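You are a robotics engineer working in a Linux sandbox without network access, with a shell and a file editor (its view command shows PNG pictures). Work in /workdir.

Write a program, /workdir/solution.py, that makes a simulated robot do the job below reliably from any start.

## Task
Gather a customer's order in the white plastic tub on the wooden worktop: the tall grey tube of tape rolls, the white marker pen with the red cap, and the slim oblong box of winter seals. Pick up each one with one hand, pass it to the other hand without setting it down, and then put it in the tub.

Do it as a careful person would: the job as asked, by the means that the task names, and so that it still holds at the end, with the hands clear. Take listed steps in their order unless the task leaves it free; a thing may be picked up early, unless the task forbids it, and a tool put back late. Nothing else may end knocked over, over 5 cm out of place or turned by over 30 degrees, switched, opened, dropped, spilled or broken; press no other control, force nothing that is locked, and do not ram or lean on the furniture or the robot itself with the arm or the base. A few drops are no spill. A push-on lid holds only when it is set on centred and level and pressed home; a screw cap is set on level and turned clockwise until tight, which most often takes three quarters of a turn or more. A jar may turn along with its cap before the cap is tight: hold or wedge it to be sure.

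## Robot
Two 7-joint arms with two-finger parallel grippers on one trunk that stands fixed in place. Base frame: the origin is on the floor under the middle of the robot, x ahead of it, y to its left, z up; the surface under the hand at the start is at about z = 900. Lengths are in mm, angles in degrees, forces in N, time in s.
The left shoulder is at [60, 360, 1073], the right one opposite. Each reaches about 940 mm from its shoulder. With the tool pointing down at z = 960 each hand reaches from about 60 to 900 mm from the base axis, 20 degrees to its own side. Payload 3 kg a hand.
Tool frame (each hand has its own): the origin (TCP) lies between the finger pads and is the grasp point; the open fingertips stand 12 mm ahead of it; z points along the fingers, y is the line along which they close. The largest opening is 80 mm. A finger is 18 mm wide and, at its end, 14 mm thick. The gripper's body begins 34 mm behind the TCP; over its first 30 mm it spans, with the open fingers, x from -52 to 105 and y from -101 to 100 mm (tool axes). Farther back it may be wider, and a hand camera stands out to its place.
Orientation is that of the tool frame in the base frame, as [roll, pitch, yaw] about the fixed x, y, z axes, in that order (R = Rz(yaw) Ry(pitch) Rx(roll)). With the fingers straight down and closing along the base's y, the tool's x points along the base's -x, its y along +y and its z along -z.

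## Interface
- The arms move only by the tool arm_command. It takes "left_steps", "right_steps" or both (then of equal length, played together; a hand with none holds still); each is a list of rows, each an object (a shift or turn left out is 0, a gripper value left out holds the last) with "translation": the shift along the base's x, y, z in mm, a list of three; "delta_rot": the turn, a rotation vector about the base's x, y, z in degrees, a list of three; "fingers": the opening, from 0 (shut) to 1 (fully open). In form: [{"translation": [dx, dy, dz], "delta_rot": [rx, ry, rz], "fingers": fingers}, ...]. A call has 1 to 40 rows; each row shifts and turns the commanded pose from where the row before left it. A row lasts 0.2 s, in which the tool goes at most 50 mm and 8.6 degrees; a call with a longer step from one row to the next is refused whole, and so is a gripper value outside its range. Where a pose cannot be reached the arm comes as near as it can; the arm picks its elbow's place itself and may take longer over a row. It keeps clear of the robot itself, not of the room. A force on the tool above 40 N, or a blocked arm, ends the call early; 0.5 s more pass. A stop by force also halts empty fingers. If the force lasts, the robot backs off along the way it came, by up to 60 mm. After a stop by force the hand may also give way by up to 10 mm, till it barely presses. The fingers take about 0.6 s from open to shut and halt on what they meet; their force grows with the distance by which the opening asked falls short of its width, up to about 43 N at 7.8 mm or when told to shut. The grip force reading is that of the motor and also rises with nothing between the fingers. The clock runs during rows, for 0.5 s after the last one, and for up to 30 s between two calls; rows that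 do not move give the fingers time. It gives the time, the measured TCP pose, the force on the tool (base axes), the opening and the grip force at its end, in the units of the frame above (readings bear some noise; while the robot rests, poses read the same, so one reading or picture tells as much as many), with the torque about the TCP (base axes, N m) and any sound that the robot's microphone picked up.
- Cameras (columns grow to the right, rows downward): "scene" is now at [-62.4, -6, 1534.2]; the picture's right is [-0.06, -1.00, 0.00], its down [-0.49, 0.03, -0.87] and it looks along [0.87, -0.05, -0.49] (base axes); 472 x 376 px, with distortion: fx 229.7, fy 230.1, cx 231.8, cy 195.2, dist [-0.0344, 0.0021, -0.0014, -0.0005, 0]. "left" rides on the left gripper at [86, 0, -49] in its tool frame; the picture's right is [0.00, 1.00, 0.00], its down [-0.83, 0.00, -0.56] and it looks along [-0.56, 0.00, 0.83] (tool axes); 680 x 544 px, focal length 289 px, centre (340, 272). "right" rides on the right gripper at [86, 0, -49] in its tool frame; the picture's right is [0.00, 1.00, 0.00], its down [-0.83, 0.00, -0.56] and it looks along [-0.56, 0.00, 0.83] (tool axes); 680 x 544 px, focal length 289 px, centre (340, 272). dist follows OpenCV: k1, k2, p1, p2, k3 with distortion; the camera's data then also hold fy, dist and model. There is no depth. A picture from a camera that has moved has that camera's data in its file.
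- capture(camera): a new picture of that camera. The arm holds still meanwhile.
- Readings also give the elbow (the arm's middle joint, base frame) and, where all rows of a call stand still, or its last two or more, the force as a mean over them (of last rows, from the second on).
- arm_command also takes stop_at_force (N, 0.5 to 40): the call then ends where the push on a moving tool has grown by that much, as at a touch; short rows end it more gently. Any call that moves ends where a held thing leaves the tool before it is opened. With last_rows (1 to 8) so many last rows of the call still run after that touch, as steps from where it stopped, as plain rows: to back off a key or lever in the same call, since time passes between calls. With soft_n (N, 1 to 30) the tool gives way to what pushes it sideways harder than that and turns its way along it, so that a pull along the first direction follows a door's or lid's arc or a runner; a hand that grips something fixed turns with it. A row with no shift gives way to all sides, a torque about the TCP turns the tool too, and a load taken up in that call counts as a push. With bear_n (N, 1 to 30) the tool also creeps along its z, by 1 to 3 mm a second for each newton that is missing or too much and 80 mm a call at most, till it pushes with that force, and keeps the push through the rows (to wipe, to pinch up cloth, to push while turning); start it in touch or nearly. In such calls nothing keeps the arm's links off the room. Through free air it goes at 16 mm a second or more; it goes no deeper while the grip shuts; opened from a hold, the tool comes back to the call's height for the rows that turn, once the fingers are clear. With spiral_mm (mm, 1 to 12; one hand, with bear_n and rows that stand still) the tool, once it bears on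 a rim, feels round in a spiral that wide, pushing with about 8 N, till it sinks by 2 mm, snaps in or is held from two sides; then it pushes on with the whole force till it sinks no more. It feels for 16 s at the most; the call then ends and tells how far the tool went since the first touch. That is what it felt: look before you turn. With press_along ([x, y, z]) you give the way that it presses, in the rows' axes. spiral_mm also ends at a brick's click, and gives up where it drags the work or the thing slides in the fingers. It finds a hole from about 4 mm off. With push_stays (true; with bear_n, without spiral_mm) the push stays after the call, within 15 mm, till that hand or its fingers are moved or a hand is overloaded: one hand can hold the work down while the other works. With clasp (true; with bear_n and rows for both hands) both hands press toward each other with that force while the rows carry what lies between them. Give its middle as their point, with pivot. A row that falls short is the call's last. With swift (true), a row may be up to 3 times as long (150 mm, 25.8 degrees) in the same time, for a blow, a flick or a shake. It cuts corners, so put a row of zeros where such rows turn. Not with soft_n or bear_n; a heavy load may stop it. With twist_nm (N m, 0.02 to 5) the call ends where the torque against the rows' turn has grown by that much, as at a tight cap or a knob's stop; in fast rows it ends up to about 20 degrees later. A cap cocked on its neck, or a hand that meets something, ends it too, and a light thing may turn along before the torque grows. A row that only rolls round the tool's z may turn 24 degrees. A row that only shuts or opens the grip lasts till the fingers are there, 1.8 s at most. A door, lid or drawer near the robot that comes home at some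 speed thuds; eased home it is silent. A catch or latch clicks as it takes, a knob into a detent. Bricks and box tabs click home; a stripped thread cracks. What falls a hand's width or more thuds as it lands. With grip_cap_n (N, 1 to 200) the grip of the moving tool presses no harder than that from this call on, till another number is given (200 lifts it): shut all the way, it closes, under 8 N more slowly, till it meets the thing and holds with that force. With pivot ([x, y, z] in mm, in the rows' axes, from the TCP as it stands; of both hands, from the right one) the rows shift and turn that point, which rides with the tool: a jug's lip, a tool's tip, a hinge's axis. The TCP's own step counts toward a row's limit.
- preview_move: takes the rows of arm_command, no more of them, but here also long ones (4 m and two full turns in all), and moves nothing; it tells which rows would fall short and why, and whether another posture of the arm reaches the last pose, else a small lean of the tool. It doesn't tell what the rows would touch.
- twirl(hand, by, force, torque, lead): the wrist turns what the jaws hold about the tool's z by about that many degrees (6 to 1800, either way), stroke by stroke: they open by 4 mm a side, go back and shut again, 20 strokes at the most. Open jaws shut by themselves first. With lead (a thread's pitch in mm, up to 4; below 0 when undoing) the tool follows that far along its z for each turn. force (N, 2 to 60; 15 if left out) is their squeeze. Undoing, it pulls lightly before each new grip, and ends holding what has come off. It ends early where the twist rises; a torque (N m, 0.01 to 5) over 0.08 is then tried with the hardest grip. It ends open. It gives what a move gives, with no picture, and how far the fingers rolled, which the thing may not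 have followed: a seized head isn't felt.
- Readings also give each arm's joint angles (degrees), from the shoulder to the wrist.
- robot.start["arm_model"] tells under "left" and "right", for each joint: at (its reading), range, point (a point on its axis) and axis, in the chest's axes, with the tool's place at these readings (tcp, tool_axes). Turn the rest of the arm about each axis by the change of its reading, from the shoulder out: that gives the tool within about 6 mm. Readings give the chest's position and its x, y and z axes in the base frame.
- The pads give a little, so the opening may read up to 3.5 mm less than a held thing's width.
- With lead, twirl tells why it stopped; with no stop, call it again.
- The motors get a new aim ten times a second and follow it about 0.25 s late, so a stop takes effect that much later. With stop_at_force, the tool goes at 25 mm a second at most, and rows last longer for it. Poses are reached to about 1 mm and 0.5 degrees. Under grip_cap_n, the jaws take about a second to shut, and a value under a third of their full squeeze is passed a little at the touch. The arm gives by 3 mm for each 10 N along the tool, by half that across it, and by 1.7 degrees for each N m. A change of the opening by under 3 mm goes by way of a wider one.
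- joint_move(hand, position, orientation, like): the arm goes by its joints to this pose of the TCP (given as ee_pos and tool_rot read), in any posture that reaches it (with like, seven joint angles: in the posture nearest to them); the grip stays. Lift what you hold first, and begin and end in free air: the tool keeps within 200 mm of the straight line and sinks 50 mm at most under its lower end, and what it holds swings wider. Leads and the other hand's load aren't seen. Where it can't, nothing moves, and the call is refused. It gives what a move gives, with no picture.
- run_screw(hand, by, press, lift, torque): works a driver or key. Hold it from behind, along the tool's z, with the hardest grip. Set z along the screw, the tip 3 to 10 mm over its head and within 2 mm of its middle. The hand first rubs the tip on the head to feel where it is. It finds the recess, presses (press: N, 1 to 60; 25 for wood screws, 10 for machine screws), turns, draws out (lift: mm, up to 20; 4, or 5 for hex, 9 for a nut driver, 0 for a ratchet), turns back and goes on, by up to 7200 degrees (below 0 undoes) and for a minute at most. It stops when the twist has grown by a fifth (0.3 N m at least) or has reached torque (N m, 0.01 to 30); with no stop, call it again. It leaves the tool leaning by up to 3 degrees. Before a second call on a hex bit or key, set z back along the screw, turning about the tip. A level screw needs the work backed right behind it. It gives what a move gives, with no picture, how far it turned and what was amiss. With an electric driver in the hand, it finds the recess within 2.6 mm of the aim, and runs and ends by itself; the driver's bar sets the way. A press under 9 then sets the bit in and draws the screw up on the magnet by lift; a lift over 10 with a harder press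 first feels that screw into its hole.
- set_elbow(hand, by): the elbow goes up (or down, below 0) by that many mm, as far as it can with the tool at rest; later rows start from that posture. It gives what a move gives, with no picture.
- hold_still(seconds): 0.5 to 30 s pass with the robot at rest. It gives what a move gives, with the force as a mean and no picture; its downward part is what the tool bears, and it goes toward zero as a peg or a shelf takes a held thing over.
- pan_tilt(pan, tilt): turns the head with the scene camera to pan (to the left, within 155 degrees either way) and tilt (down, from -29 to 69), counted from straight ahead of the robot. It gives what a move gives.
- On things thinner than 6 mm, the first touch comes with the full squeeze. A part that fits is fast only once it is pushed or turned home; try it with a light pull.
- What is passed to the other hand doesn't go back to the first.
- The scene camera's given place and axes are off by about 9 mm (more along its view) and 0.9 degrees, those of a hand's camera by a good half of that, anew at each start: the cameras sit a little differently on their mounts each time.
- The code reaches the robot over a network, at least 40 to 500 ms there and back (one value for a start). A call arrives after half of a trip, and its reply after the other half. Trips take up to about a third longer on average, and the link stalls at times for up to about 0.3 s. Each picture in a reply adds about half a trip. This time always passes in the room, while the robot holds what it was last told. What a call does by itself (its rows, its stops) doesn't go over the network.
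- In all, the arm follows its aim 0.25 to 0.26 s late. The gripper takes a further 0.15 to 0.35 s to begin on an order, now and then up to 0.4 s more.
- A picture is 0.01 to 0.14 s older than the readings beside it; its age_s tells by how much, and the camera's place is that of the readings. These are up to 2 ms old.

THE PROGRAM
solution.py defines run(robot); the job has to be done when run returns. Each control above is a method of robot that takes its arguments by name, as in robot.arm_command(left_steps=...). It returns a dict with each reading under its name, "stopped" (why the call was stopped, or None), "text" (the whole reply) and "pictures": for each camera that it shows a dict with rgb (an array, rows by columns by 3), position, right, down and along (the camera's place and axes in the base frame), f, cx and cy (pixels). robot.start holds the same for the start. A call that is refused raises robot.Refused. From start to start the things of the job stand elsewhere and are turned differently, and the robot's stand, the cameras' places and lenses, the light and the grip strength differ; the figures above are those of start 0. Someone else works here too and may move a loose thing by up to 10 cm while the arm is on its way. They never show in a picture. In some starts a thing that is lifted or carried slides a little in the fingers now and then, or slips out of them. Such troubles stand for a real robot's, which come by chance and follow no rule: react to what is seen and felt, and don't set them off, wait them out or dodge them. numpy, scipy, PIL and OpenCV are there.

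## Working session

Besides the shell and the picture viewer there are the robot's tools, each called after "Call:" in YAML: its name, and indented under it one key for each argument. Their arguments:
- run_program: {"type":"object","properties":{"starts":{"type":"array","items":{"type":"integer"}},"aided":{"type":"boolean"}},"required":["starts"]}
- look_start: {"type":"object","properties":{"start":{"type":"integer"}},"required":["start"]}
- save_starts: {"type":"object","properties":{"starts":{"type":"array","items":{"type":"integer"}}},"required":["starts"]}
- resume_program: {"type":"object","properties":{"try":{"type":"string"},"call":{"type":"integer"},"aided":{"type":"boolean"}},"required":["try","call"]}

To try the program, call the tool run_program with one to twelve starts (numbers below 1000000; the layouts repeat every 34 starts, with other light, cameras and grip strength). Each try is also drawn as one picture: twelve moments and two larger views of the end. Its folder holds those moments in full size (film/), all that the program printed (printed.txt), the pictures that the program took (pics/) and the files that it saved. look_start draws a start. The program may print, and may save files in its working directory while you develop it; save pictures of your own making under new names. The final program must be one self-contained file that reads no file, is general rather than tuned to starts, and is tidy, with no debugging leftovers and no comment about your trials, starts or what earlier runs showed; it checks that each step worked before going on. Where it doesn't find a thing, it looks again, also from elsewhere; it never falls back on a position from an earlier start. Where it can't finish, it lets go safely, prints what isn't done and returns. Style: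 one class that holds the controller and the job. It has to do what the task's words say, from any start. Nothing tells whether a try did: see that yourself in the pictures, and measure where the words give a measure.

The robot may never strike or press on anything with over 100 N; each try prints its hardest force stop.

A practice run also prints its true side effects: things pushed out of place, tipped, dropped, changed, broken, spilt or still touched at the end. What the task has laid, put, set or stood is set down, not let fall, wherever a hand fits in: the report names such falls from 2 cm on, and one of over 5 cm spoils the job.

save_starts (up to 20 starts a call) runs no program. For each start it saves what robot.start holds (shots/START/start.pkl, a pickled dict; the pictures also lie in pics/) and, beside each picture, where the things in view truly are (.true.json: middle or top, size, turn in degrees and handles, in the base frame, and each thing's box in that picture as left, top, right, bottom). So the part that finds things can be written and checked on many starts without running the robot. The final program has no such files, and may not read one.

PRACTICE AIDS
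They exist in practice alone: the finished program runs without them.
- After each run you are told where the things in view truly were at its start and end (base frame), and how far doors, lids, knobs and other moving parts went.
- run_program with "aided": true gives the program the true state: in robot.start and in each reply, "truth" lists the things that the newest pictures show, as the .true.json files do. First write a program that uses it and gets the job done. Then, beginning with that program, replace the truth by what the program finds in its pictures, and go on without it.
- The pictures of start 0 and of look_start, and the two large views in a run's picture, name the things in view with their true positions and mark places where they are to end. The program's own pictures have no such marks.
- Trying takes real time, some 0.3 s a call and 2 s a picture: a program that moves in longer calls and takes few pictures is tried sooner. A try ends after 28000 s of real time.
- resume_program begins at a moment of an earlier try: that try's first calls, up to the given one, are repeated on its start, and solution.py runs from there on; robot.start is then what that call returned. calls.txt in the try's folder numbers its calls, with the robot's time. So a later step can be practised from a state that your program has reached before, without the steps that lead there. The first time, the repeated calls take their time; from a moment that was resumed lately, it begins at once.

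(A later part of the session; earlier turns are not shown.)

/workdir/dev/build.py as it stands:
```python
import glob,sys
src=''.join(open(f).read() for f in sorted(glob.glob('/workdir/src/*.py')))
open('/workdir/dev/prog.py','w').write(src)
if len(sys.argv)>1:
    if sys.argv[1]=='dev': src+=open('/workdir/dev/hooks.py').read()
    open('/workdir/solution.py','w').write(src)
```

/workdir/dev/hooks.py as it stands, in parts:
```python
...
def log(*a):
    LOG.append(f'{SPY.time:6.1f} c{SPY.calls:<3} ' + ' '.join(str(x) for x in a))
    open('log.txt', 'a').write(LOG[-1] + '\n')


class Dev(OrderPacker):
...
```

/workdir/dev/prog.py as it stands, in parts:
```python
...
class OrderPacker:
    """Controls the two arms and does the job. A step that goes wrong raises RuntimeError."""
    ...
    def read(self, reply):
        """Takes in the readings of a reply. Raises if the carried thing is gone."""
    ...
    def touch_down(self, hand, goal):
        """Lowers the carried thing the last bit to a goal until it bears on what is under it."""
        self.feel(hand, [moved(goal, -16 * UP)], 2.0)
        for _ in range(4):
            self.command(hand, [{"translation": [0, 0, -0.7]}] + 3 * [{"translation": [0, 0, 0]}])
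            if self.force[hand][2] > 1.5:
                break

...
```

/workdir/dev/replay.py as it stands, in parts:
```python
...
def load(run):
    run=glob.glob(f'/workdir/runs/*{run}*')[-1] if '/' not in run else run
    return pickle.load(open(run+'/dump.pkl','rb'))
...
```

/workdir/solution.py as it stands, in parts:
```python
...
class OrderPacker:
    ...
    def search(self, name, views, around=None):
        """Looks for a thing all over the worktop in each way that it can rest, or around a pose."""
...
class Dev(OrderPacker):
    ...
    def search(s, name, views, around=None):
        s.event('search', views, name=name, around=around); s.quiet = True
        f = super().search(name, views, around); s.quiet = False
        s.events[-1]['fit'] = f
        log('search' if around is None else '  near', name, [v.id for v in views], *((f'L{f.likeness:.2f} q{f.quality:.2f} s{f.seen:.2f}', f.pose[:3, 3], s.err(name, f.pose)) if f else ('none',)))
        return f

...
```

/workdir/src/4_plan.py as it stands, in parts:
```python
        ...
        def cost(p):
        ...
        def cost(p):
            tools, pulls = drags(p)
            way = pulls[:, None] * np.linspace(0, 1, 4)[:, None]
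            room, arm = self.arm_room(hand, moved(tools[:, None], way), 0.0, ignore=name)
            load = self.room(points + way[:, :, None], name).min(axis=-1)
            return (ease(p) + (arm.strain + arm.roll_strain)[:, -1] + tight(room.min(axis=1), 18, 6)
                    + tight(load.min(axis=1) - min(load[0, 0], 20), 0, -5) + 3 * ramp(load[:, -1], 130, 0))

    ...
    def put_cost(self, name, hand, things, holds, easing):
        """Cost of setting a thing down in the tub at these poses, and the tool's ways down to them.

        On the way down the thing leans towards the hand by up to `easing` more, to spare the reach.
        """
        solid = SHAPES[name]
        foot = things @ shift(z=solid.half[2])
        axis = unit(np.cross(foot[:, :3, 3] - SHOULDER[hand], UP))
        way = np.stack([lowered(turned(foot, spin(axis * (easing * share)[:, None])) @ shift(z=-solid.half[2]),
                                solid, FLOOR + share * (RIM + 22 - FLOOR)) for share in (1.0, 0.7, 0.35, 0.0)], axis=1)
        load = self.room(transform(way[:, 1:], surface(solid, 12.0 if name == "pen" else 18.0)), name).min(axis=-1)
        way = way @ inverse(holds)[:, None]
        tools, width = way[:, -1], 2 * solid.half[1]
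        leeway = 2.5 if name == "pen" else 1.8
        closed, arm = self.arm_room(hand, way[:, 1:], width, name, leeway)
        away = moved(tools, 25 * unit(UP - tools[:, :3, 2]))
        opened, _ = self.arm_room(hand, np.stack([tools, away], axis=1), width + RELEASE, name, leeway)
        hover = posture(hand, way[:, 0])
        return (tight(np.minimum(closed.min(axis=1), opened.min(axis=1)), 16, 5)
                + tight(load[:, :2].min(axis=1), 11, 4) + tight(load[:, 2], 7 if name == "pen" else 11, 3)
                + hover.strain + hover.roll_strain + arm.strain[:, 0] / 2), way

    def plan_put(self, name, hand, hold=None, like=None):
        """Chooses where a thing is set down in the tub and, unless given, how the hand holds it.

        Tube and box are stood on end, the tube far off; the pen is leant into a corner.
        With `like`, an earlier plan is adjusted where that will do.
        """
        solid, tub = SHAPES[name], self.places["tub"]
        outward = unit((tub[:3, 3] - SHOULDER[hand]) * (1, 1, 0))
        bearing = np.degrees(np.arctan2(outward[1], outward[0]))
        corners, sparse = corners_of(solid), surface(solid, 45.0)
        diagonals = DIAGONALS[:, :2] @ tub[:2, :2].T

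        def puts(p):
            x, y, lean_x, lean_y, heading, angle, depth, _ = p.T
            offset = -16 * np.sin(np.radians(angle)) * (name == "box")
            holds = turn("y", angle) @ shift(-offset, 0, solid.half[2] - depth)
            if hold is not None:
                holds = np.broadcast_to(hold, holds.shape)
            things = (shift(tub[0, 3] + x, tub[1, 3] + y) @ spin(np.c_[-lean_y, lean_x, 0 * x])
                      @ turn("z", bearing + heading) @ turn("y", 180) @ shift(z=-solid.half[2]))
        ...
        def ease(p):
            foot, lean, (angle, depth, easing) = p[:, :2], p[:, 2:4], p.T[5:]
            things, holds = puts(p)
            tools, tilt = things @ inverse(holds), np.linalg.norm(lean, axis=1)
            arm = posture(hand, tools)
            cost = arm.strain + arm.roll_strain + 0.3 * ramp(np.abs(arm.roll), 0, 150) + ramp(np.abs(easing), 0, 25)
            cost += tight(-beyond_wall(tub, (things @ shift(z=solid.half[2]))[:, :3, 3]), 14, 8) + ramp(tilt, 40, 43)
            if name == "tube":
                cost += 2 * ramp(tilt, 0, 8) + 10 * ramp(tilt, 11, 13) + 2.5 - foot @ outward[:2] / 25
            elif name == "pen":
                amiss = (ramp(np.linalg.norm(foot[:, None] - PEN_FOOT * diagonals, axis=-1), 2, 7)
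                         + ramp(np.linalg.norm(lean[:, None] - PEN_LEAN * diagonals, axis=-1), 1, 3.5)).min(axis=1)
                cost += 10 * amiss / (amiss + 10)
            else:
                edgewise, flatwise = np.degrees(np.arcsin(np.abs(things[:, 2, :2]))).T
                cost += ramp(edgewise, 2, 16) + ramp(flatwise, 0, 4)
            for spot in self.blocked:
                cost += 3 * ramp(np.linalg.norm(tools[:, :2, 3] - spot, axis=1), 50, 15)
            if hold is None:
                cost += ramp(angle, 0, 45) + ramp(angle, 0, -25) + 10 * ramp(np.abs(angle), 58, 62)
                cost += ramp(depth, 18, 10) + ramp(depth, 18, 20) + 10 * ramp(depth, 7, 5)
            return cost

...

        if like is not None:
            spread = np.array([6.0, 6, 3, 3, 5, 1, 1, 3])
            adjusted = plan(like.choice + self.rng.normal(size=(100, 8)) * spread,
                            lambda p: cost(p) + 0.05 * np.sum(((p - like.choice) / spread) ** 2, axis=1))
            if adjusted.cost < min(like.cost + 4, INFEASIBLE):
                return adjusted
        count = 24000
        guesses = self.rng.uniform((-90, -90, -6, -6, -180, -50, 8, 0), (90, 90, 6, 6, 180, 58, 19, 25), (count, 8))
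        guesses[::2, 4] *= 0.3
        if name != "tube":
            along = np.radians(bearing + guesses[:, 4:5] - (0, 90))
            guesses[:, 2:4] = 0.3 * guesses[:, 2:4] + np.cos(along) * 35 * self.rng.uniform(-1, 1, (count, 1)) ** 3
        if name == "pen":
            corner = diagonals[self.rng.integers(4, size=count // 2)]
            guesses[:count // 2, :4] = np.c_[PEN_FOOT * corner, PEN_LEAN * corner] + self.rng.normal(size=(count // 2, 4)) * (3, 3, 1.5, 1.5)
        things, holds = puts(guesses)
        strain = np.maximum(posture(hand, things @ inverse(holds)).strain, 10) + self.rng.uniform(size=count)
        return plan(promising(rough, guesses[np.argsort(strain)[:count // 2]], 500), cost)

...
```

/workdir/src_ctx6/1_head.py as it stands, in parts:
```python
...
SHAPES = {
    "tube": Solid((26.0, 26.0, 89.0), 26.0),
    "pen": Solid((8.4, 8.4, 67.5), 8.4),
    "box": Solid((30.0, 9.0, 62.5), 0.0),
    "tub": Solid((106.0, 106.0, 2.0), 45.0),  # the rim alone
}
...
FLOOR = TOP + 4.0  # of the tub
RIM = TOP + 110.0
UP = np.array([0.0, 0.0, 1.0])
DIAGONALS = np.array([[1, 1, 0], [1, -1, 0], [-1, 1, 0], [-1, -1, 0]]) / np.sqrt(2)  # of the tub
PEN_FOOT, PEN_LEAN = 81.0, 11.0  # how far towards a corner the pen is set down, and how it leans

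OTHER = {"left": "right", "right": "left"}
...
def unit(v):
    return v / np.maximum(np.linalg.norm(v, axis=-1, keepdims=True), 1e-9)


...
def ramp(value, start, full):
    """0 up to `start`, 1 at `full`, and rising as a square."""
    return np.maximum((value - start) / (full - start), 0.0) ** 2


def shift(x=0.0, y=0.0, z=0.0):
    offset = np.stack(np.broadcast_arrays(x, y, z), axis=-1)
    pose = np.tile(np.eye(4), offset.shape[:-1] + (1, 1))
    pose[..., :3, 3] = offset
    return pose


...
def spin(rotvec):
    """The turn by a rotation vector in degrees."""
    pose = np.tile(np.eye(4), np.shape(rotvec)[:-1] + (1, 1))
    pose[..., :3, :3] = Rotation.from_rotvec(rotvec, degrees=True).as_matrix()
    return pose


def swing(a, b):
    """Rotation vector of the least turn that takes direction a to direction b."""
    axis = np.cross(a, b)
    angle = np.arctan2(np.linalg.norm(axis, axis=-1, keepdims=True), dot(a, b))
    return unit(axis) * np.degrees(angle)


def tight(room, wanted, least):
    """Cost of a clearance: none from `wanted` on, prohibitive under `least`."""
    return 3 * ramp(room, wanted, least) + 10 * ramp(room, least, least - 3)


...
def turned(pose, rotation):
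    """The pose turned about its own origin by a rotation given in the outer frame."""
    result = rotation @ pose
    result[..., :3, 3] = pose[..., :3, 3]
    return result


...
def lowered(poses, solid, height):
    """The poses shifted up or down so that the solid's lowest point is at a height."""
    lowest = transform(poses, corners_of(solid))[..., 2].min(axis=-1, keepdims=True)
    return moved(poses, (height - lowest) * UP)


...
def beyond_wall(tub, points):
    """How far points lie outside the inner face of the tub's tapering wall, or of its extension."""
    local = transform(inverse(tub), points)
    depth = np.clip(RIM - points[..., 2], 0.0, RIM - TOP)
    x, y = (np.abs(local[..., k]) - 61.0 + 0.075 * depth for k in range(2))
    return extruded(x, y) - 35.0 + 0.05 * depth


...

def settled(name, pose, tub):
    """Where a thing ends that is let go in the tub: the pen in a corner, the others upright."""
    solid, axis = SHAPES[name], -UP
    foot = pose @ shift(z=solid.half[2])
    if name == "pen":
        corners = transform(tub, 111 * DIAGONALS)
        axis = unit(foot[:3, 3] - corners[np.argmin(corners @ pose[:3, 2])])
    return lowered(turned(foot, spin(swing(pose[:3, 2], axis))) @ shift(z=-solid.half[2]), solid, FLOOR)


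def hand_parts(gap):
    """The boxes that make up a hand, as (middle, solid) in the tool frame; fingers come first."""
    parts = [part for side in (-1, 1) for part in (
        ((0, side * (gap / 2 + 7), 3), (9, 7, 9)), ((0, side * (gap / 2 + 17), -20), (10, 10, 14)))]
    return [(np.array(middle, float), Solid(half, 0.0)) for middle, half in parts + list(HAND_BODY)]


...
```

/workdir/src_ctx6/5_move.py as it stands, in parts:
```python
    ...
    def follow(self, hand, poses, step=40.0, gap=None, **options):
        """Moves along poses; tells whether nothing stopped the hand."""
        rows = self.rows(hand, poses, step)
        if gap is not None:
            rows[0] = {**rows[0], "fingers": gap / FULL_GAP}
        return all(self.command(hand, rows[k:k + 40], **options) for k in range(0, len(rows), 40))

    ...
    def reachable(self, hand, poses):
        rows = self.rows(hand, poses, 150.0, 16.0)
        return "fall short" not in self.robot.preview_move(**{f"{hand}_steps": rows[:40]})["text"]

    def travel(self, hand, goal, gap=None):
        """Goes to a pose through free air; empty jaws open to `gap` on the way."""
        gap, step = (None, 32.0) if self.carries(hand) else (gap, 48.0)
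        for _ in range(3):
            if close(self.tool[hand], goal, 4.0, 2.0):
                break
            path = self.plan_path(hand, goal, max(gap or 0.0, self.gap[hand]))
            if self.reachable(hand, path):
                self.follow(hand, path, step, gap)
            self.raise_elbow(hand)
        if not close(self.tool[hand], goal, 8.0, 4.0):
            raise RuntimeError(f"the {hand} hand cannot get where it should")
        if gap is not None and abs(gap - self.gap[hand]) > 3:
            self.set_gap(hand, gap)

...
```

```bash
cd /workdir; grep -B12 -A12 "way to the box is not free" runs/017_start54/log.txt | cut -c1-200; awk 'length>120 {print FILENAME": "FNR": "length}' src/*.py; python3 - <<'EOF'
import re,ast
s=open('/workdir/dev/prog.py').read()
t=ast.parse(s)
names=[n.name for n in ast.walk(t) if isinstance(n,ast.FunctionDef)]+re.findall(r'^([A-Z_]+)',s,re.M)+re.findall(r', ([A-Z_]{3,})',s)
for n in set(names):
    if len(re.findall(r'\b'+n+r'\b',s))<2: print('unused',n)
EOF
```

```text
 214.5 c88    near box [20, 21] L1.45 q0.74 s0.89 [607.2 -46.7 930. ] err [ 0.2 -0.7  0. ] 0
 214.5 c88  plan_put pen left 0.1 [-80.2 -11.1 -11.5  -0.7  21.4 -11.   11.1   2.3]
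 230.1 c92  STOP stopped in row 8 (left hand): the force on the tool changed by as much as was asked; the commanded pose now li [[1.1, -0.3, 1.5]]
 233.0 c94  gap left 40 -> 40.2 F [0.6, -0.3, 0.9] at [ 592.2  254.4 1026.4]
 236.5 c98  in tub pen [22, 23] q0.27 s0.39 [593.5 259.8 971. ] err [-0.5 -2.2  1. ] -7 106 [902.0, 1038.0]
 236.5 c98  == pick box
 236.5 c98      try grasp box left 0.0 [585.5 -17.3 938.4] z [  9.2  -9.2 -99.1]
 236.5 c98      try grasp box right 0.1 [628.6 -75.8 939.9] z [-11.7  17.6 -97.7]
 236.5 c98      try put box left 0.1 [-32.7  11.8  -2.2   1.6 -24.7   8.   17.    0.4]
 236.5 c98  packing box right 0.1 0.1 [-32.7  11.8  -2.2   1.6 -24.7   8.   17.    0.4]
 252.9 c103   fit box [24] q0.93 s1.00 err [ 0.6 -1.   0. ] 0
 252.9 c103   near box [24] L1.64 q0.93 s1.00 [607.7 -47.  930. ] err [ 0.7 -1.   0. ] 0
 259.9 c106 !! pick RuntimeError('the way to the box is not free')
 259.9 c106 == survey
 267.6 c112   fit tub [25, 26] q0.85 s0.82 err [ 0.1 -1.1  0. ] -1
 267.6 c112   near tub [25, 26] L1.62 q0.86 s0.71 [ 693.9  266.1 1008. ] err [-0.1 -0.9  0. ] -0
 267.6 c112 search tube [25, 26] none
 267.6 c112 search pen [25, 26] none
 267.6 c112 search box [25, 26] L1.65 q0.80 s1.00 [605.6 -46.5 930. ] err [-1.4 -0.5  0. ] -0
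 267.6 c112 search tube [25, 26] none
 267.6 c112 search pen [25, 26] none
 267.6 c112 == pick box
 267.6 c112     try grasp box left 0.0 [585.4 -18.5 939.6] z [  8.  -12.3 -98.9]
 267.6 c112     try grasp box right 0.1 [626.  -74.7 940. ] z [-12.7  18.7 -97.4]
 267.6 c112     try put box left 0.1 [-24.4  13.4  -1.7   1.3 -31.2   2.1  17.9   4.9]
src/2_vision.py: 30: 123
src/3_see.py: 259: 121
src/4_plan.py: 135: 121
src/4_plan.py: 249: 141
unused __init__
unused S
unused L
unused run
```

```bash
cd /workdir; python3 -c "
import json
d=json.load(open('shots/0/pics/000_scene.true.json'))
for k,v in d.items():
    if k!='things': print(k,v)
for t in d['things']: print(t)
"; python3 - <<'EOF'
import pickle,glob,numpy as np
for r in sorted(glob.glob('/workdir/runs/025*')+glob.glob('/workdir/runs/017*')):
    D=pickle.load(open(r+'/dump.pkl','rb')); T=D['shots'][-1]['truth']
    tub=T['tub']; a=np.radians(tub['yaw']); R=np.array([[np.cos(a),np.sin(a)],[-np.sin(a),np.cos(a)]])
    print(r[-14:],*[f"{n} {(R@(np.array(T[n]['centre'][:2])-tub['centre'][:2])).round()} r{np.linalg.norm(np.array(T[n]['centre'][:2])-tub['centre'][:2]):.0f} z{T[n]['centre'][2]:.0f} |" for n in('tube','pen','box')])
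print(T)
EOF
```

```text
time_s 0.0
{'name': 'tape tube', 'centre': [885.0, -125.0, 989.0], 'size': [52.0, 52.0, 178.0], 'yaw': -17.0, 'tilt': 0, 'foot_top_z': [900.0, 1078.0], 'box': [239, 182, 251, 220]}
{'name': 'white tub', 'centre': [659.0, 187.0, 955.0], 'size': [200.0, 200.0, 110.0], 'yaw': -40.0, 'tilt': 0, 'foot_top_z': [900.0, 1010.0], 'box': [132, 209, 203, 269]}
{'name': 'marker pen', 'centre': [627.0, -145.0, 909.0], 'size': [135.0, 20.0, 18.0], 'yaw': -100.0, 'tilt': 0, 'foot_top_z': [900.0, 918.0], 'box': [238, 248, 273, 255]}
{'name': 'half-size winter seal box', 'centre': [832.0, -271.0, 930.0], 'size': [125.0, 18.0, 60.0], 'yaw': 74.0, 'tilt': 0, 'foot_top_z': [900.0, 960.0], 'box': [263, 209, 291, 225]}
ns/017_start52 tube [ 49. -42.] r64 z993 | pen [-68.  67.] r96 z971 | box [-39.  -3.] r39 z966 |
ns/017_start53 tube [ 44. -40.] r59 z993 | pen [-67. -70.] r97 z971 | box [-39.  37.] r54 z966 |
ns/017_start54 tube [-41.  47.] r62 z993 | pen [ 64. -77.] r100 z970 | box [ 16. -33.] r37 z966 |
ns/017_start56 tube [ -3. -11.] r11 z993 | pen [70. 71.] r100 z971 | box [-38.  35.] r51 z966 |
ns/017_start57 tube [-45.   5.] r45 z993 | pen [-70.  66.] r96 z971 | box [-12.  46.] r48 z973 |
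ns/017_start58 tube [-44. -19.] r48 z993 | pen [70. 72.] r100 z971 | box [ 42. -40.] r58 z966 |
ns/017_start60 tube [42. 35.] r55 z993 | pen [-74. -62.] r97 z971 | box [-46.  26.] r53 z966 |
ns/017_start61 tube [42. 36.] r55 z993 | pen [-74. -61.] r96 z970 | box [ -5. -44.] r45 z966 |
ns/017_start64 tube [-18.  11.] r22 z993 | pen [74. 67.] r99 z971 | box [ 40. -40.] r57 z966 |
ns/017_start65 tube [-44.  39.] r59 z993 | pen [ 75. -67.] r101 z971 | box [ 16. -38.] r41 z966 |
ns/017_start66 tube [-10.   3.] r11 z993 | pen [73. 69.] r100 z971 | box [ 44. -45.] r63 z966 |
ns/017_start67 tube [-48. -44.] r66 z993 | pen [62. 75.] r98 z970 | box [35.  2.] r35 z966 |
/025_start1009 tube [-47. -13.] r48 z993 | pen [-76.  59.] r96 z970 | box [-9. 44.] r45 z966 |
/025_start1051 tube [-46.  39.] r60 z993 | pen [ 72. -69.] r100 z971 | box [34.  3.] r34 z966 |
/025_start1055 tube [-45. -45.] r64 z993 | pen [-65.  70.] r95 z971 | box [43. 39.] r58 z966 |
/025_start1056 tube [-44. -45.] r63 z993 | pen [69. 73.] r100 z971 | box [22. 40.] r46 z966 |
/025_start1064 tube [-44. -41.] r60 z993 | pen [72. 70.] r100 z971 | box [ 42. -22.] r48 z966 |
/025_start1073 tube [ 48. -14.] r50 z993 | pen [-68. -69.] r97 z971 | box [-35.  39.] r52 z966 |
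/025_start1076 tube [-11.  -4.] r12 z993 | pen [70. 71.] r100 z971 | box [47. 17.] r50 z966 |
/025_start1084 tube [-23.  14.] r27 z993 | pen [72. 69.] r99 z971 | box [ 44. -37.] r58 z966 |
/025_start1089 tube [-33. -44.] r55 z993 | pen [-60.  75.] r96 z971 | box [42. 33.] r53 z966 |
/025_start1094 tube [ 21. -14.] r26 z993 | pen [-66.  72.] r97 z971 | box [-42. -19.] r46 z966 |
/025_start1095 tube [-45. -44.] r63 z993 | pen [73. 66.] r98 z971 | box [-230.  470.] r524 z909 |
/025_start1098 tube [-43. -46.] r63 z993 | pen [-61.  74.] r96 z971 | box [38.  8.] r38 z966 |
{'tube': {'name': 'tape tube', 'centre': [775.0, 147.0, 993.0], 'size': [52.0, 52.0, 178.0], 'yaw': 149.0, 'tilt': 180, 'foot_top_z': [904.0, 1082.0]}, 'tub': {'name': 'white tub', 'centre': [721.0, 179.0, 955.0], 'size': [200.0, 200.0, 110.0], 'yaw': 102.0, 'tilt': 0, 'foot_top_z': [900.0, 1010.0]}, 'pen': {'name': 'marker pen', 'centre': [661.0, 104.0, 971.0], 'size': [135.0, 20.0, 18.0], 'yaw': 23.0, 'tilt': 81, 'foot_top_z': [902.0, 1040.0]}, 'box': {'name': 'half-size winter seal box', 'centre': [705.0, 214.0, 966.0], 'size': [125.0, 18.0, 60.0], 'yaw': 137.0, 'tilt': 90, 'foot_top_z': [904.0, 1029.0]}}
```

```bash
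cd /workdir; python3 - <<'EOF'
import pickle,glob,numpy as np,re
for r in sorted(glob.glob('/workdir/runs/0[01]*')):
    try: D=pickle.load(open(r+'/dump.pkl','rb'))
    except Exception as e: continue
    src=open(r+'/solution.py').read(); m=re.search(r'PEN_FOOT.*= *([\d., ]+)',src)
    out=[];last=None
    for s in D['shots']:
        T=s['truth']; st=s['state']
        if 'pen' not in T or 'tub' not in T or 'pen' not in st.get('packed',()): continue
        tub=T['tub']; a=np.radians(tub['yaw']); R=np.array([[np.cos(a),np.sin(a)],[-np.sin(a),np.cos(a)]])
        d=R@(np.array(T['pen']['centre'][:2])-tub['centre'][:2]); t=f"r{np.linalg.norm(d):.0f} z{T['pen']['centre'][2]:.0f}"
        if t!=last: out.append(t); last=t
    print(r[-14:],m and m.group(1),*out,sep=' | ')
EOF
```

```text
ns/006_start84 | None | r87 z965
ns/007_start16 | None | r28 z913
ns/007_start17 | None | r14 z914
ns/007_start19 | None | r94 z971
ns/007_start22 | None
uns/007_start5 | None | r12 z913
ns/007_start50 | None | r17 z912
ns/008_start16 | None | r96 z971
ns/008_start17 | None | r97 z969
ns/008_start22 | None | r99 z970
ns/008_start50 | None | r97 z971
ns/009_start23 | 43.0, 20.0  
ns/009_start28 | 43.0, 20.0  
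ns/009_start29 | 43.0, 20.0  
uns/009_start7 | 43.0, 20.0  
uns/009_start9 | 43.0, 20.0  
ns/010_start23 | 43.0, 20.0  
ns/011_start23 | 43.0, 20.0   | r77 z964
ns/012_start21 | 43.0, 20.0   | r28 z913
ns/012_start25 | 43.0, 20.0   | r38 z931
ns/012_start28 | 43.0, 20.0   | r19 z912 | r16 z912
ns/012_start29 | 43.0, 20.0   | r80 z965
uns/012_start7 | 43.0, 20.0   | r41 z937
uns/012_start9 | 43.0, 20.0   | r83 z963
ns/013_start28 | 74.0, 14.0   | r93 z968
ns/014_start35 | 74.0, 14.0   | r92 z969
ns/014_start36 | 74.0, 14.0   | r91 z969
ns/014_start37 | 74.0, 14.0   | r91 z969
ns/014_start38 | 74.0, 14.0   | r91 z968
ns/014_start40 | 74.0, 14.0   | r95 z970
ns/014_start42 | 74.0, 14.0   | r98 z970
ns/014_start44 | 74.0, 14.0   | r93 z969
ns/014_start45 | 74.0, 14.0   | r93 z969
ns/014_start46 | 74.0, 14.0   | r12 z912 | r11 z912
ns/014_start47 | 74.0, 14.0   | r95 z970
ns/014_start48 | 74.0, 14.0   | r96 z970
ns/014_start49 | 74.0, 14.0   | r96 z971
ns/016_start46 | 81.0, 11.0   | r97 z971
ns/017_start52 | 81.0, 11.0   | r97 z971 | r96 z971
ns/017_start53 | 81.0, 11.0   | r97 z971
ns/017_start54 | 81.0, 11.0   | r100 z970
ns/017_start56 | 81.0, 11.0   | r100 z971
ns/017_start57 | 81.0, 11.0   | r96 z971
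ns/017_start58 | 81.0, 11.0   | r100 z971
ns/017_start60 | 81.0, 11.0   | r97 z971
ns/017_start61 | 81.0, 11.0   | r96 z970
ns/017_start64 | 81.0, 11.0   | r99 z971
ns/017_start65 | 81.0, 11.0   | r101 z971
ns/017_start66 | 81.0, 11.0   | r100 z971
ns/017_start67 | 81.0, 11.0   | r98 z970
```

```bash
cd /workdir; python3 - <<'EOF'
p='src/5_move.py'; s=open(p).read()
s=s.replace('''            if self.reachable(hand, path):
                self.follow(hand, path, step, gap)
''','''            if self.reachable(hand, path) and not self.follow(hand, path, step, gap):
                raise RuntimeError(f"the {hand} hand is stopped on its way")
''',1); open(p,'w').write(s)
EOF
python3 dev/build.py; rm -rf src_ctx6; cp -r src src_corner
cd dev; export OPENBLAS_NUM_THREADS=1; (PUT=1 python3 fake.py $(seq 0 16) > /tmp/a.txt 2>&1 & PUT=1 python3 fake.py $(seq 17 33) > /tmp/b.txt 2>&1; wait); cat /tmp/a.txt /tmp/b.txt
```

```text
0 tube r put  0.2 b  2 tt  2 th  0 e  2 r 60 d 18 | 0 pen  r put  1.1 b -7 tt  2 th 10 e  3 r 82 d 10 | 0 box  r put  0.0 b  1 tt  3 th  2 e  2 r 36 d 18
1 tube r put  1.0 b 23 tt 24 th  1 e  7 r 65 d 16 | 1 pen  r put  1.1 b-11 tt  2 th  9 e  3 r 82 d 12 | 1 box  r put  0.1 b  3 tt  3 th  0 e  5 r 40 d 17
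2 tube r put  0.8 b 17 tt 17 th  1 e  6 r 53 d 17 | 2 pen  r put  1.2 b -7 tt  3 th 10 e  4 r 80 d 10 | 2 box  r put  0.0 b  9 tt  8 th  1 e  0 r 46 d 18
3 tube r put  0.4 b 13 tt 15 th  2 e 10 r 64 d 17 | 3 pen  r put  1.2 b-10 tt  2 th 11 e  2 r 80 d 10 | 3 box  r put  0.0 b -0 tt  2 th  2 e -0 r 41 d 18
4 tube r put  0.7 b 17 tt 18 th  1 e  8 r 56 d 17 | 4 pen  r put  1.1 b-13 tt  3 th 10 e  2 r 80 d 11 | 4 box  r put  0.0 b  4 tt  6 th  2 e  1 r 60 d 17
5 tube r put  0.4 b 14 tt 15 th  1 e 10 r 62 d 18 | 5 pen  r put  1.1 b -6 tt  4 th 10 e -0 r 80 d 10 | 5 box  r put  0.0 b  0 tt  2 th  2 e  1 r 39 d 18
6 tube r put  3.2 b 31 tt 34 th  3 e  8 r 31 d 14 | 6 pen  r put  1.3 b -4 tt  7 th 11 e  6 r 81 d 10 | 6 box  r put  0.4 b 15 tt 23 th  8 e  5 r 39 d 17
7 tube r put  0.6 b  4 tt  4 th  0 e  8 r 59 d 17 | 7 pen  r put  1.1 b -7 tt  3 th 10 e  4 r 81 d 10 | 7 box  r put  0.1 b  2 tt  4 th  2 e  0 r 32 d 16
8 tube r put  3.5 b 32 tt 34 th  3 e  8 r 20 d 14 | 8 pen  r put  1.5 b -0 tt 11 th 11 e  5 r 81 d 10 | 8 box  r put  1.1 b 16 tt 23 th  7 e 13 r 60 d 13
9 tube r put  1.5 b 29 tt 31 th  2 e  9 r 55 d 15 | 9 pen  r put  1.1 b -7 tt  3 th 10 e  3 r 80 d 10 | 9 box  r put  0.2 b  9 tt 11 th  3 e  7 r 53 d 16
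10 tube r put  0.3 b  5 tt  5 th  1 e  8 r 62 d 17 | 10 pen  r put  1.0 b-11 tt  1 th 10 e -0 r 80 d 11 | 10 box  r put  0.0 b  1 tt  2 th  1 e  0 r 32 d 18
11 tube r put  0.9 b 26 tt 27 th  1 e  9 r 60 d 16 | 11 pen  r put  1.0 b-11 tt  1 th 10 e  2 r 79 d 11 | 11 box  r put  0.1 b  7 tt  7 th  0 e  3 r 42 d 18
12 tube r put  1.6 b 29 tt 30 th  1 e 10 r 50 d 15 | 12 pen  r put  1.1 b -6 tt  4 th 10 e  4 r 81 d 10 | 12 box  r put  0.2 b  7 tt 11 th  4 e  7 r 46 d 17
13 tube r put  0.1 b  7 tt  6 th  1 e  3 r 65 d 17 | 13 pen  r put  1.2 b-11 tt  1 th 10 e  9 r 83 d 11 | 13 box  r put  0.0 b  0 tt  1 th  1 e  4 r 42 d 18
14 tube r put  0.5 b 20 tt 21 th  1 e  6 r 58 d 18 | 14 pen  r put  1.1 b -8 tt  2 th 10 e  4 r 81 d 10 | 14 box  r put  0.0 b -0 tt  4 th  4 e  2 r 34 d 18
15 tube r put  2.1 b 32 tt 34 th  2 e  8 r 50 d 13 | 15 pen  r put  1.1 b -8 tt  2 th 10 e  6 r 80 d 11 | 15 box  r put  0.2 b 13 tt 16 th  4 e  5 r 34 d 16
16 tube r put  0.4 b  5 tt  4 th  1 e  4 r 61 d 18 | 16 pen  r put  1.1 b -7 tt  3 th 10 e  3 r 80 d 10 | 16 box  r put  0.1 b  4 tt  5 th  1 e  2 r 27 d 16
17 tube r put  0.2 b 12 tt 11 th  1 e  4 r 62 d 18 | 17 pen  r put  1.2 b -6 tt  4 th 10 e  1 r 79 d 10 | 17 box  r put  0.0 b  3 tt  5 th  2 e  1 r 46 d 18
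18 tube r put  0.6 b 19 tt 20 th  2 e  8 r 62 d 18 | 18 pen  r put  1.2 b -9 tt  0 th 10 e  6 r 82 d 11 | 18 box  r put  0.0 b  1 tt  3 th  2 e  2 r 51 d 17
19 tube r put  1.4 b 26 tt 28 th  2 e  9 r 50 d 16 | 19 pen  l put  4.1 b 28 tt 38 th 10 e  8 r 84 d  8 | 19 box  r put  0.1 b  8 tt 10 th  2 e  6 r 43 d 17
20 tube r put  0.2 b  8 tt  9 th  1 e  4 r 63 d 18 | 20 pen  r put  1.3 b -7 tt  3 th 10 e  9 r 81 d 10 | 20 box  r put  0.0 b  1 tt  3 th  2 e  3 r 35 d 18
21 tube r put  0.7 b 19 tt 21 th  2 e 12 r 64 d 18 | 21 pen  r put  1.3 b -8 tt  2 th 10 e  6 r 83 d 11 | 21 box  r put  0.0 b  0 tt  2 th  2 e  2 r 45 d 18
22 tube r put  4.0 b 30 tt 33 th  3 e  9 r 10 d 15 | 22 pen  r put  1.4 b  2 tt 12 th 10 e  7 r 82 d  9 | 22 box  r put  1.3 b 20 tt 31 th 11 e 10 r 54 d 15
23 tube l put  6.3 b 33 tt 36 th  3 e  8 r 39 d 13 | 23 pen  l put  2.5 b 46 tt 56 th  9 e 16 r 77 d 17 | 23 box  r put  4.9 b 18 tt 37 th 20 e  9 r 45 d 11
24 tube r put  2.7 b 31 tt 34 th  3 e  9 r 39 d 14 | 24 pen  l put  1.2 b -4 tt  6 th 10 e  4 r 82 d 10 | 24 box  r put  0.3 b 15 tt 15 th  0 e  7 r 57 d 16
25 tube r put  0.9 b 17 tt 18 th  1 e  7 r 48 d 18 | 25 pen  r put  1.1 b-10 tt  0 th 10 e  1 r 83 d 11 | 25 box  r put  0.0 b  4 tt  3 th  1 e  4 r 57 d 17
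26 tube r put  0.3 b 13 tt 12 th  1 e  5 r 65 d 18 | 26 pen  r put  1.1 b-10 tt  0 th 10 e  3 r 82 d 11 | 26 box  r put  0.0 b  1 tt  1 th  0 e  4 r 49 d 18
27 tube r put  1.6 b 27 tt 28 th  1 e  9 r 47 d 16 | 27 pen  r put  1.1 b -9 tt  1 th 10 e  3 r 82 d 11 | 27 box  r put  0.1 b  9 tt 13 th  4 e  3 r 43 d 18
28 tube r put  2.6 b 32 tt 35 th  3 e  8 r 46 d 13 | 28 pen  r put  1.3 b -6 tt  5 th 11 e  6 r 82 d 10 | 28 box  r put  0.4 b 13 tt 17 th  3 e  8 r 40 d 15
29 tube r put  3.9 b 30 tt 33 th  3 e  9 r  7 d 14 | 29 pen  r put  1.5 b  3 tt 14 th 11 e  7 r 80 d  9 | 29 box  r put  1.3 b 19 tt 33 th 14 e  5 r 56 d 15
30 tube r put  3.2 b 31 tt 34 th  3 e  9 r 28 d 14 | 30 pen  l put  1.3 b -0 tt  9 th  9 e  6 r 81 d 10 | 30 box  r put  0.4 b 16 tt 18 th  2 e  6 r 59 d 15
31 tube r put  0.5 b  2 tt  2 th  1 e  1 r 53 d 18 | 31 pen  r put  1.2 b -8 tt  2 th 10 e  5 r 79 d 10 | 31 box  r put  0.1 b  2 tt  2 th  0 e  3 r 47 d 18
32 tube r put  4.1 b 32 tt 34 th  3 e  9 r 15 d 14 | 32 pen  r put  1.8 b  8 tt 18 th 11 e  8 r 83 d  9 | 32 box  r put  1.6 b 12 tt 24 th 12 e  9 r 66 d 13
33 tube r put  0.6 b 17 tt 20 th  3 e 10 r 61 d 18 | 33 pen  r put  1.0 b-11 tt  1 th 10 e -0 r 79 d 11 | 33 box  r put  0.0 b  2 tt  4 th  2 e  1 r 30 d 18
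```

```bash
cd /workdir; diff -r src src_corner && echo same; python3 - <<'EOF'
p='src/1_head.py'; s=open(p).read()
s=s.replace('''DIAGONALS = np.array([[1, 1, 0], [1, -1, 0], [-1, 1, 0], [-1, -1, 0]]) / np.sqrt(2)  # of the tub
PEN_FOOT, PEN_LEAN = 81.0, 11.0  # how far towards a corner the pen is set down, and how it leans
''','''WALLS = np.array([[1.0, 0, 0], [0, 1, 0], [-1, 0, 0], [0, -1, 0]])  # directions in the tub's frame
CORNERS = 61.0 * (WALLS + np.roll(WALLS, 1, axis=0))  # middles of the tub's rounded corners
''')
a=s.index("def settled("); b=s.index("def hand_parts(")
s=s[:a]+'''def pen_lean(tub, feet, ways, gap):
    """How far the pen leans from feet on the tub's floor along level ways, till a gap from the wall."""
    radius, _, half = SHAPES["pen"].half
    rays = (feet * (1, 1, 0) + RIM * UP)[..., None, :] + ways[..., None, :] * np.arange(250.0)[:, None]
    run = np.sum(beyond_wall(tub, rays) < 0, axis=-1) - radius - gap
    return np.degrees(np.maximum(np.arctan(run / (RIM - FLOOR)), np.arcsin(np.clip(run / (2 * half), -1, 1))))


def settled(name, pose, tub):
    """Where a thing ends that is let go in the tub: the pen against the wall, the others upright."""
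    solid, axis = SHAPES[name], -UP
    foot = pose @ shift(z=solid.half[2])
    if name == "pen":
        way = unit(pose[:3, 2] * (-1, -1, 0))
        lean = np.radians(pen_lean(tub, foot[:3, 3], way, 0.0))
        axis = -np.sin(lean) * way - np.cos(lean) * UP
    return lowered(turned(foot, spin(swing(pose[:3, 2], axis))) @ shift(z=-solid.half[2]), solid, FLOOR)


'''+s[b:]
open(p,'w').write(s)

p='src/4_plan.py'; s=open(p).read()
s=s.replace('''    def plan_put(self, name, hand, hold=None, like=None):
        """Chooses where a thing is set down in the tub and, unless given, how the hand holds it.

        Tube and box are stood on end, the tube far off; the pen is leant into a corner.
''','''    def pen_berths(self):
        """Ways to lean the pen in the tub so that it stays: its foot (x, y), its lean (x, y) and a cost.

        At best it spans from the base of the standing tube to a wall; else it stands steeply in a corner.
        """
        tub = self.places["tub"]
        corners = CORNERS @ tub[:3, :3].T
        berths = np.c_[81 * unit(corners[:, :2]), 11 * unit(corners[:, :2]), np.full(4, 6.0)]
        if "tube" in self.places and abs(self.places["tube"][2, 2]) > 0.98:
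            base = (self.places["tube"] - tub)[:3, 3] * (1, 1, 0)
            ways = np.vstack([WALLS @ tub[:3, :3].T, unit(corners - base)])
            feet = base + 39.0 * ways
            leans = pen_lean(tub, tub[:3, 3] + feet, ways, 5.0)
            costs = np.r_[3 * ramp(leans[:4], 42, 22), 3 * ramp(leans[4:], 30, 10)] + 3 * ramp(leans, 48, 54)
            berths = np.vstack([berths, np.c_[feet[:, :2], leans[:, None] * ways[:, :2], costs]])
        return berths[berths[:, 4] <= 6]

    def plan_put(self, name, hand, hold=None, like=None):
        """Chooses where a thing is set down in the tub and, unless given, how the hand holds it.

        Tube and box are stood on end, the tube far off; the pen is leant against the wall.
''')
s=s.replace('''        diagonals = DIAGONALS[:, :2] @ tub[:2, :2].T
''','''        berths = self.pen_berths()
''')
s=s.replace('''[:, :3, 3]), 14, 8) + ramp(tilt, 40, 43)
''','''[:, :3, 3]), 14, 8)
''')
s=s.replace('''                amiss = (ramp(np.linalg.norm(foot[:, None] - PEN_FOOT * diagonals, axis=-1), 2, 7)
                         + ramp(np.linalg.norm(lean[:, None] - PEN_LEAN * diagonals, axis=-1), 1, 3.5)).min(axis=1)
                cost += 10 * amiss / (amiss + 10)
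''','''                amiss = (ramp(np.linalg.norm(foot[:, None] - berths[:, :2], axis=-1), 1, 4)
                         + ramp(np.linalg.norm(lean[:, None] - berths[:, 2:4], axis=-1), 1, 3.5))
                cost += (berths[:, 4] + (16 - berths[:, 4]) * amiss / (amiss + 10)).min(axis=1)
''')
s=s.replace('''                cost += ramp(edgewise, 2, 16) + ramp(flatwise, 0, 4)
''','''                cost += ramp(edgewise, 2, 16) + ramp(flatwise, 0, 4) + ramp(tilt, 40, 43)
''')
s=s.replace('''            corner = diagonals[self.rng.integers(4, size=count // 2)]
            guesses[:count // 2, :4] = np.c_[PEN_FOOT * corner, PEN_LEAN * corner] + self.rng.normal(size=(count // 2, 4)) * (3, 3, 1.5, 1.5)
''','''            aimed = guesses[count // 4:]
            aimed[:, :4] = self.rng.normal(self.rng.choice(berths[:, :4], len(aimed)), (1.5, 1.5, 1, 1))
''')
s=s.replace("(-90, -90, -6, -6, -180, -50, 8, 0)","(-90, -90, -6, -6, -180, -58, 8, 0)")
s=s.replace('''        return (tight(np.minimum(closed.min(axis=1), opened.min(axis=1)), 16, 5)
                + tight(load[:, :2].min(axis=1), 11, 4) + tight(load[:, 2], 7 if name == "pen" else 11, 3)
''','''        return (tight(np.minimum(closed.min(axis=1), opened.min(axis=1)), 16, 5)
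                + tight(load.min(axis=1), *((6, 2) if name == "pen" else (11, 3.5)))
''')
open(p,'w').write(s)
EOF
python3 dev/build.py; cd dev; export OPENBLAS_NUM_THREADS=1; (PUT=1 python3 fake.py $(seq 0 16) > /tmp/a.txt 2>&1 & PUT=1 python3 fake.py $(seq 17 33) > /tmp/b.txt 2>&1; wait); cat /tmp/a.txt /tmp/b.txt
```

```text
same
0 tube r put  0.2 b  3 tt  3 th  0 e  1 r 60 d 18 | 0 pen  r put  1.7 b-29 tt 12 th 40 e  4 r 38 d 18 | 0 box  r put  0.0 b  0 tt  2 th  2 e  0 r 35 d 18
1 tube r put  1.3 b 18 tt 21 th  3 e  8 r 47 d 16 | 1 pen  r put  1.2 b-25 tt 16 th 41 e  1 r  8 d 16 | 1 box  r put  0.1 b  6 tt  8 th  3 e  3 r 59 d 17
2 tube r put  0.8 b 18 tt 19 th  2 e  5 r 64 d 16 | 2 pen  r put  3.8 b-37 tt  9 th 40 e  8 r 43 d 14 | 2 box  r put  0.0 b  1 tt  3 th  2 e  0 r 36 d 18
3 tube r put  0.4 b 13 tt 14 th  1 e  9 r 59 d 17 | 3 pen  r put  1.5 b-20 tt 19 th 38 e  1 r 41 d 16 | 3 box  r put  0.0 b  0 tt  2 th  2 e  1 r 34 d 18
4 tube r put  0.7 b 19 tt 20 th  1 e  6 r 59 d 17 | 4 pen  r put  1.4 b-24 tt 17 th 41 e  1 r 36 d 15 | 4 box  r put  0.0 b  2 tt  5 th  2 e  2 r 43 d 18
5 tube r put  0.4 b 14 tt 15 th  1 e  7 r 60 d 17 | 5 pen  r put  1.8 b-22 tt 18 th 40 e 10 r 39 d 13 | 5 box  r put  0.0 b -0 tt  1 th  1 e  0 r 32 d 18
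6 tube r put  3.2 b 31 tt 34 th  3 e  9 r 27 d 14 | 6 pen  r put  0.7 b -6 tt 26 th 33 e  3 r 13 d 17 | 6 box  r put  0.2 b 10 tt 16 th  6 e  8 r 55 d 17
7 tube r put  0.5 b  3 tt  4 th  0 e  7 r 63 d 18 | 7 pen  r put  2.6 b-31 tt 11 th 41 e  3 r 41 d 17 | 7 box  r put  0.0 b  1 tt  2 th  1 e -0 r 46 d 18
8 tube r put  3.5 b 31 tt 34 th  3 e  9 r 20 d 14 | 8 pen  r put  1.1 b -8 tt 23 th 30 e  0 r 20 d 18 | 8 box  r put  0.4 b 12 tt 20 th  8 e  7 r 54 d 16
9 tube r put  1.7 b 24 tt 27 th  2 e 10 r 49 d 16 | 9 pen  r put  0.7 b-19 tt 19 th 38 e  4 r 29 d 17 | 9 box  r put  0.1 b  6 tt 10 th  4 e  4 r 45 d 17
10 tube r put  0.3 b  9 tt  9 th  0 e  5 r 61 d 17 | 10 pen  r put  3.2 b-26 tt 12 th 38 e  2 r 45 d  9 | 10 box  r put  0.0 b  3 tt  4 th  1 e  1 r 33 d 18
11 tube r put  0.9 b 26 tt 27 th  1 e  9 r 57 d 16 | 11 pen  r put  1.2 b-24 tt 16 th 40 e  9 r 35 d 17 | 11 box  r put  0.0 b  4 tt  6 th  3 e  3 r 44 d 18
12 tube r put  1.6 b 26 tt 28 th  2 e 10 r 53 d 16 | 12 pen  r put  1.1 b-24 tt 17 th 41 e  3 r 27 d 16 | 12 box  r put  0.1 b 12 tt 15 th  3 e  2 r 42 d 18
13 tube r put  0.2 b -1 tt  1 th  1 e  6 r 66 d 17 | 13 pen  r put  4.3 b-20 tt 19 th 39 e -1 r 49 d  8 | 13 box  r put  0.0 b  1 tt  3 th  2 e -0 r 39 d 18
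14 tube r put  0.5 b 17 tt 19 th  2 e 10 r 63 d 17 | 14 pen  r put  2.7 b-32 tt 10 th 40 e  4 r 43 d 15 | 14 box  r put  0.0 b  3 tt  4 th  1 e  0 r 35 d 18
15 tube r put  2.1 b 31 tt 33 th  2 e  9 r 51 d 13 | 15 pen  r put  0.9 b-11 tt 27 th 38 e  6 r 28 d 14 | 15 box  r put  0.1 b  9 tt 13 th  4 e  5 r 40 d 18
16 tube r put  0.3 b  5 tt  5 th  0 e -1 r 63 d 18 | 16 pen  r put  2.7 b-32 tt 10 th 41 e  8 r 41 d 12 | 16 box  r put  0.0 b -0 tt  1 th  2 e -0 r 35 d 17
17 tube r put  0.2 b  4 tt  4 th  0 e  6 r 61 d 18 | 17 pen  r put  2.1 b-30 tt 10 th 38 e  6 r 43 d 15 | 17 box  r put  0.0 b -0 tt  2 th  2 e -0 r 30 d 18
18 tube r put  0.7 b 21 tt 22 th  1 e 10 r 61 d 16 | 18 pen  r put  2.0 b-27 tt 14 th 41 e  5 r 39 d 17 | 18 box  r put  0.0 b  4 tt  5 th  1 e  0 r 34 d 18
19 tube r put  1.4 b 27 tt 30 th  2 e  8 r 63 d 15 | 19 pen  r put  2.9 b-32 tt 11 th 41 e  5 r 42 d 15 | 19 box  r put  0.1 b  9 tt 11 th  2 e  4 r 48 d 18
20 tube r put  0.2 b  8 tt  8 th  0 e  4 r 62 d 18 | 20 pen  r put  2.4 b-32 tt 10 th 39 e  5 r 45 d 13 | 20 box  r put  0.0 b  0 tt  1 th  1 e  0 r 33 d 18
21 tube r put  0.8 b 15 tt 18 th  3 e  9 r 59 d 17 | 21 pen  r put  1.9 b-28 tt 12 th 39 e 10 r 40 d 17 | 21 box  r put  0.0 b  2 tt  3 th  2 e  1 r 42 d 18
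22 tube r put  4.1 b 29 tt 33 th  3 e  9 r 18 d 15 | 22 pen  r put  3.5 b  6 tt 26 th 19 e  4 r 48 d 18 | 22 box  r put  0.4 b  9 tt 17 th  8 e  8 r 62 d 17
23 tube l put  6.3 b 31 tt 34 th  4 e  9 r 45 d 15 | 23 pen  l put  7.1 b 56 tt 72 th 16 e 15 r 76 d  7 | 23 box  r put  3.5 b 20 tt 36 th 16 e  9 r 49 d 15
24 tube r put  2.7 b 31 tt 34 th  3 e  9 r 39 d 14 | 24 pen  l put  0.5 b-10 tt 27 th 37 e  3 r 15 d 16 | 24 box  r put  0.3 b 13 tt 15 th  3 e 11 r 52 d 17
25 tube r put  0.9 b 16 tt 17 th  1 e  8 r 48 d 17 | 25 pen  r put  1.2 b-25 tt 16 th 41 e  1 r 15 d 16 | 25 box  r put  0.0 b -1 tt  2 th  3 e  2 r 49 d 18
26 tube r put  0.3 b  8 tt  9 th  1 e  7 r 64 d 18 | 26 pen  r put  3.6 b-29 tt 11 th 41 e  7 r 42 d 17 | 26 box  r put  0.0 b  0 tt  2 th  2 e  0 r 35 d 18
27 tube r put  1.6 b 25 tt 27 th  2 e 11 r 47 d 15 | 27 pen  r put  1.1 b-23 tt 18 th 41 e  5 r  9 d 16 | 27 box  r put  0.2 b  7 tt 10 th  4 e  7 r 57 d 15
28 tube r put  2.6 b 29 tt 32 th  4 e  9 r 40 d 15 | 28 pen  r put  0.5 b-14 tt 23 th 37 e  2 r 14 d 17 | 28 box  r put  0.2 b 11 tt 16 th  5 e  8 r 54 d 17
29 tube r put  3.9 b 30 tt 33 th  3 e  9 r 12 d 15 | 29 pen  r put  2.0 b -4 tt 22 th 26 e  4 r 32 d 15 | 29 box  r put  1.4 b 22 tt 28 th  7 e 10 r 53 d 12
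30 tube r put  3.3 b 31 tt 34 th  3 e  9 r 27 d 14 | 30 pen  l put  0.6 b -5 tt 28 th 33 e  3 r 12 d 18 | 30 box  r put  0.4 b 11 tt 19 th  7 e  9 r 56 d 16
31 tube r put  0.6 b  6 tt  6 th  0 e  5 r 63 d 18 | 31 pen  r put  2.7 b-35 tt  8 th 39 e 10 r 45 d 14 | 31 box  r put  0.0 b  4 tt  5 th  1 e  1 r 39 d 18
32 tube r put  4.1 b 31 tt 33 th  3 e  9 r 14 d 14 | 32 pen  r put  3.0 b  2 tt 25 th 22 e  3 r 41 d 17 | 32 box  r put  0.9 b 13 tt 25 th 12 e  7 r 55 d 15
33 tube r put  0.8 b 15 tt 17 th  2 e  9 r 55 d 16 | 33 pen  r put  1.1 b-23 tt 18 th 41 e  2 r 32 d 16 | 33 box  r put  0.0 b  0 tt  3 th  2 e  2 r 40 d 18
```

```bash
cd /workdir; cat >> dev/hooks.py <<'EOF'


def _touch(s, hand, goal):
    log('touch from', s.tool[hand][:3, 3], 'goal', goal[:3, 3])
    OrderPacker.touch_down(s, hand, goal)
    log('touched at', (s.tool[hand] - goal)[:3, 3], 'F', s.force[hand], 'M', SPY.last[hand + '_moment'])
Dev.touch_down = _touch
EOF
python3 dev/build.py dev
```

```text
(no output)
```

Call:
run_program:
  starts: [39]
  aided: true

```text
start 39: the program ran to its end; ended at 364 s after 168 calls; force stops 0; side effects: none; picture: runs/028_start39/film.png
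truly, at the start (base frame, mm): tape tube middle [556.0, -169.0, 989.0], turned 142.0 degrees; white tub middle [740.0, 109.0, 955.0], turned -55.0 degrees; marker pen middle [790.0, -88.0, 909.0], turned -7.0 degrees; half-size winter seal box middle [754.0, -215.0, 930.0], turned 110.0 degrees
truly, at the end (base frame, mm): tape tube middle [805.0, 97.0, 993.0], turned -107.0 degrees; white tub middle [740.0, 109.0, 955.0], turned -55.0 degrees; marker pen middle [733.0, 56.0, 952.0], turned 31.0 degrees; half-size winter seal box middle [698.0, 125.0, 966.0], turned -2.0 degrees
truly, parts that move: top drawer slides from 0 (shut) to 475 (open) mm: 0 at the start, 0 to 0 on the way, 0 at the end; second drawer slides from 0 (shut) to 475 (open) mm: 0 at the start, 0 to 0 on the way, 0 at the end
Done: the tube was passed and is in the tub.
Done: the pen was passed and is in the tub.
Done: the box was passed and is in the tub.
time 362.5 pics 38 calls 168 cpu 104
```

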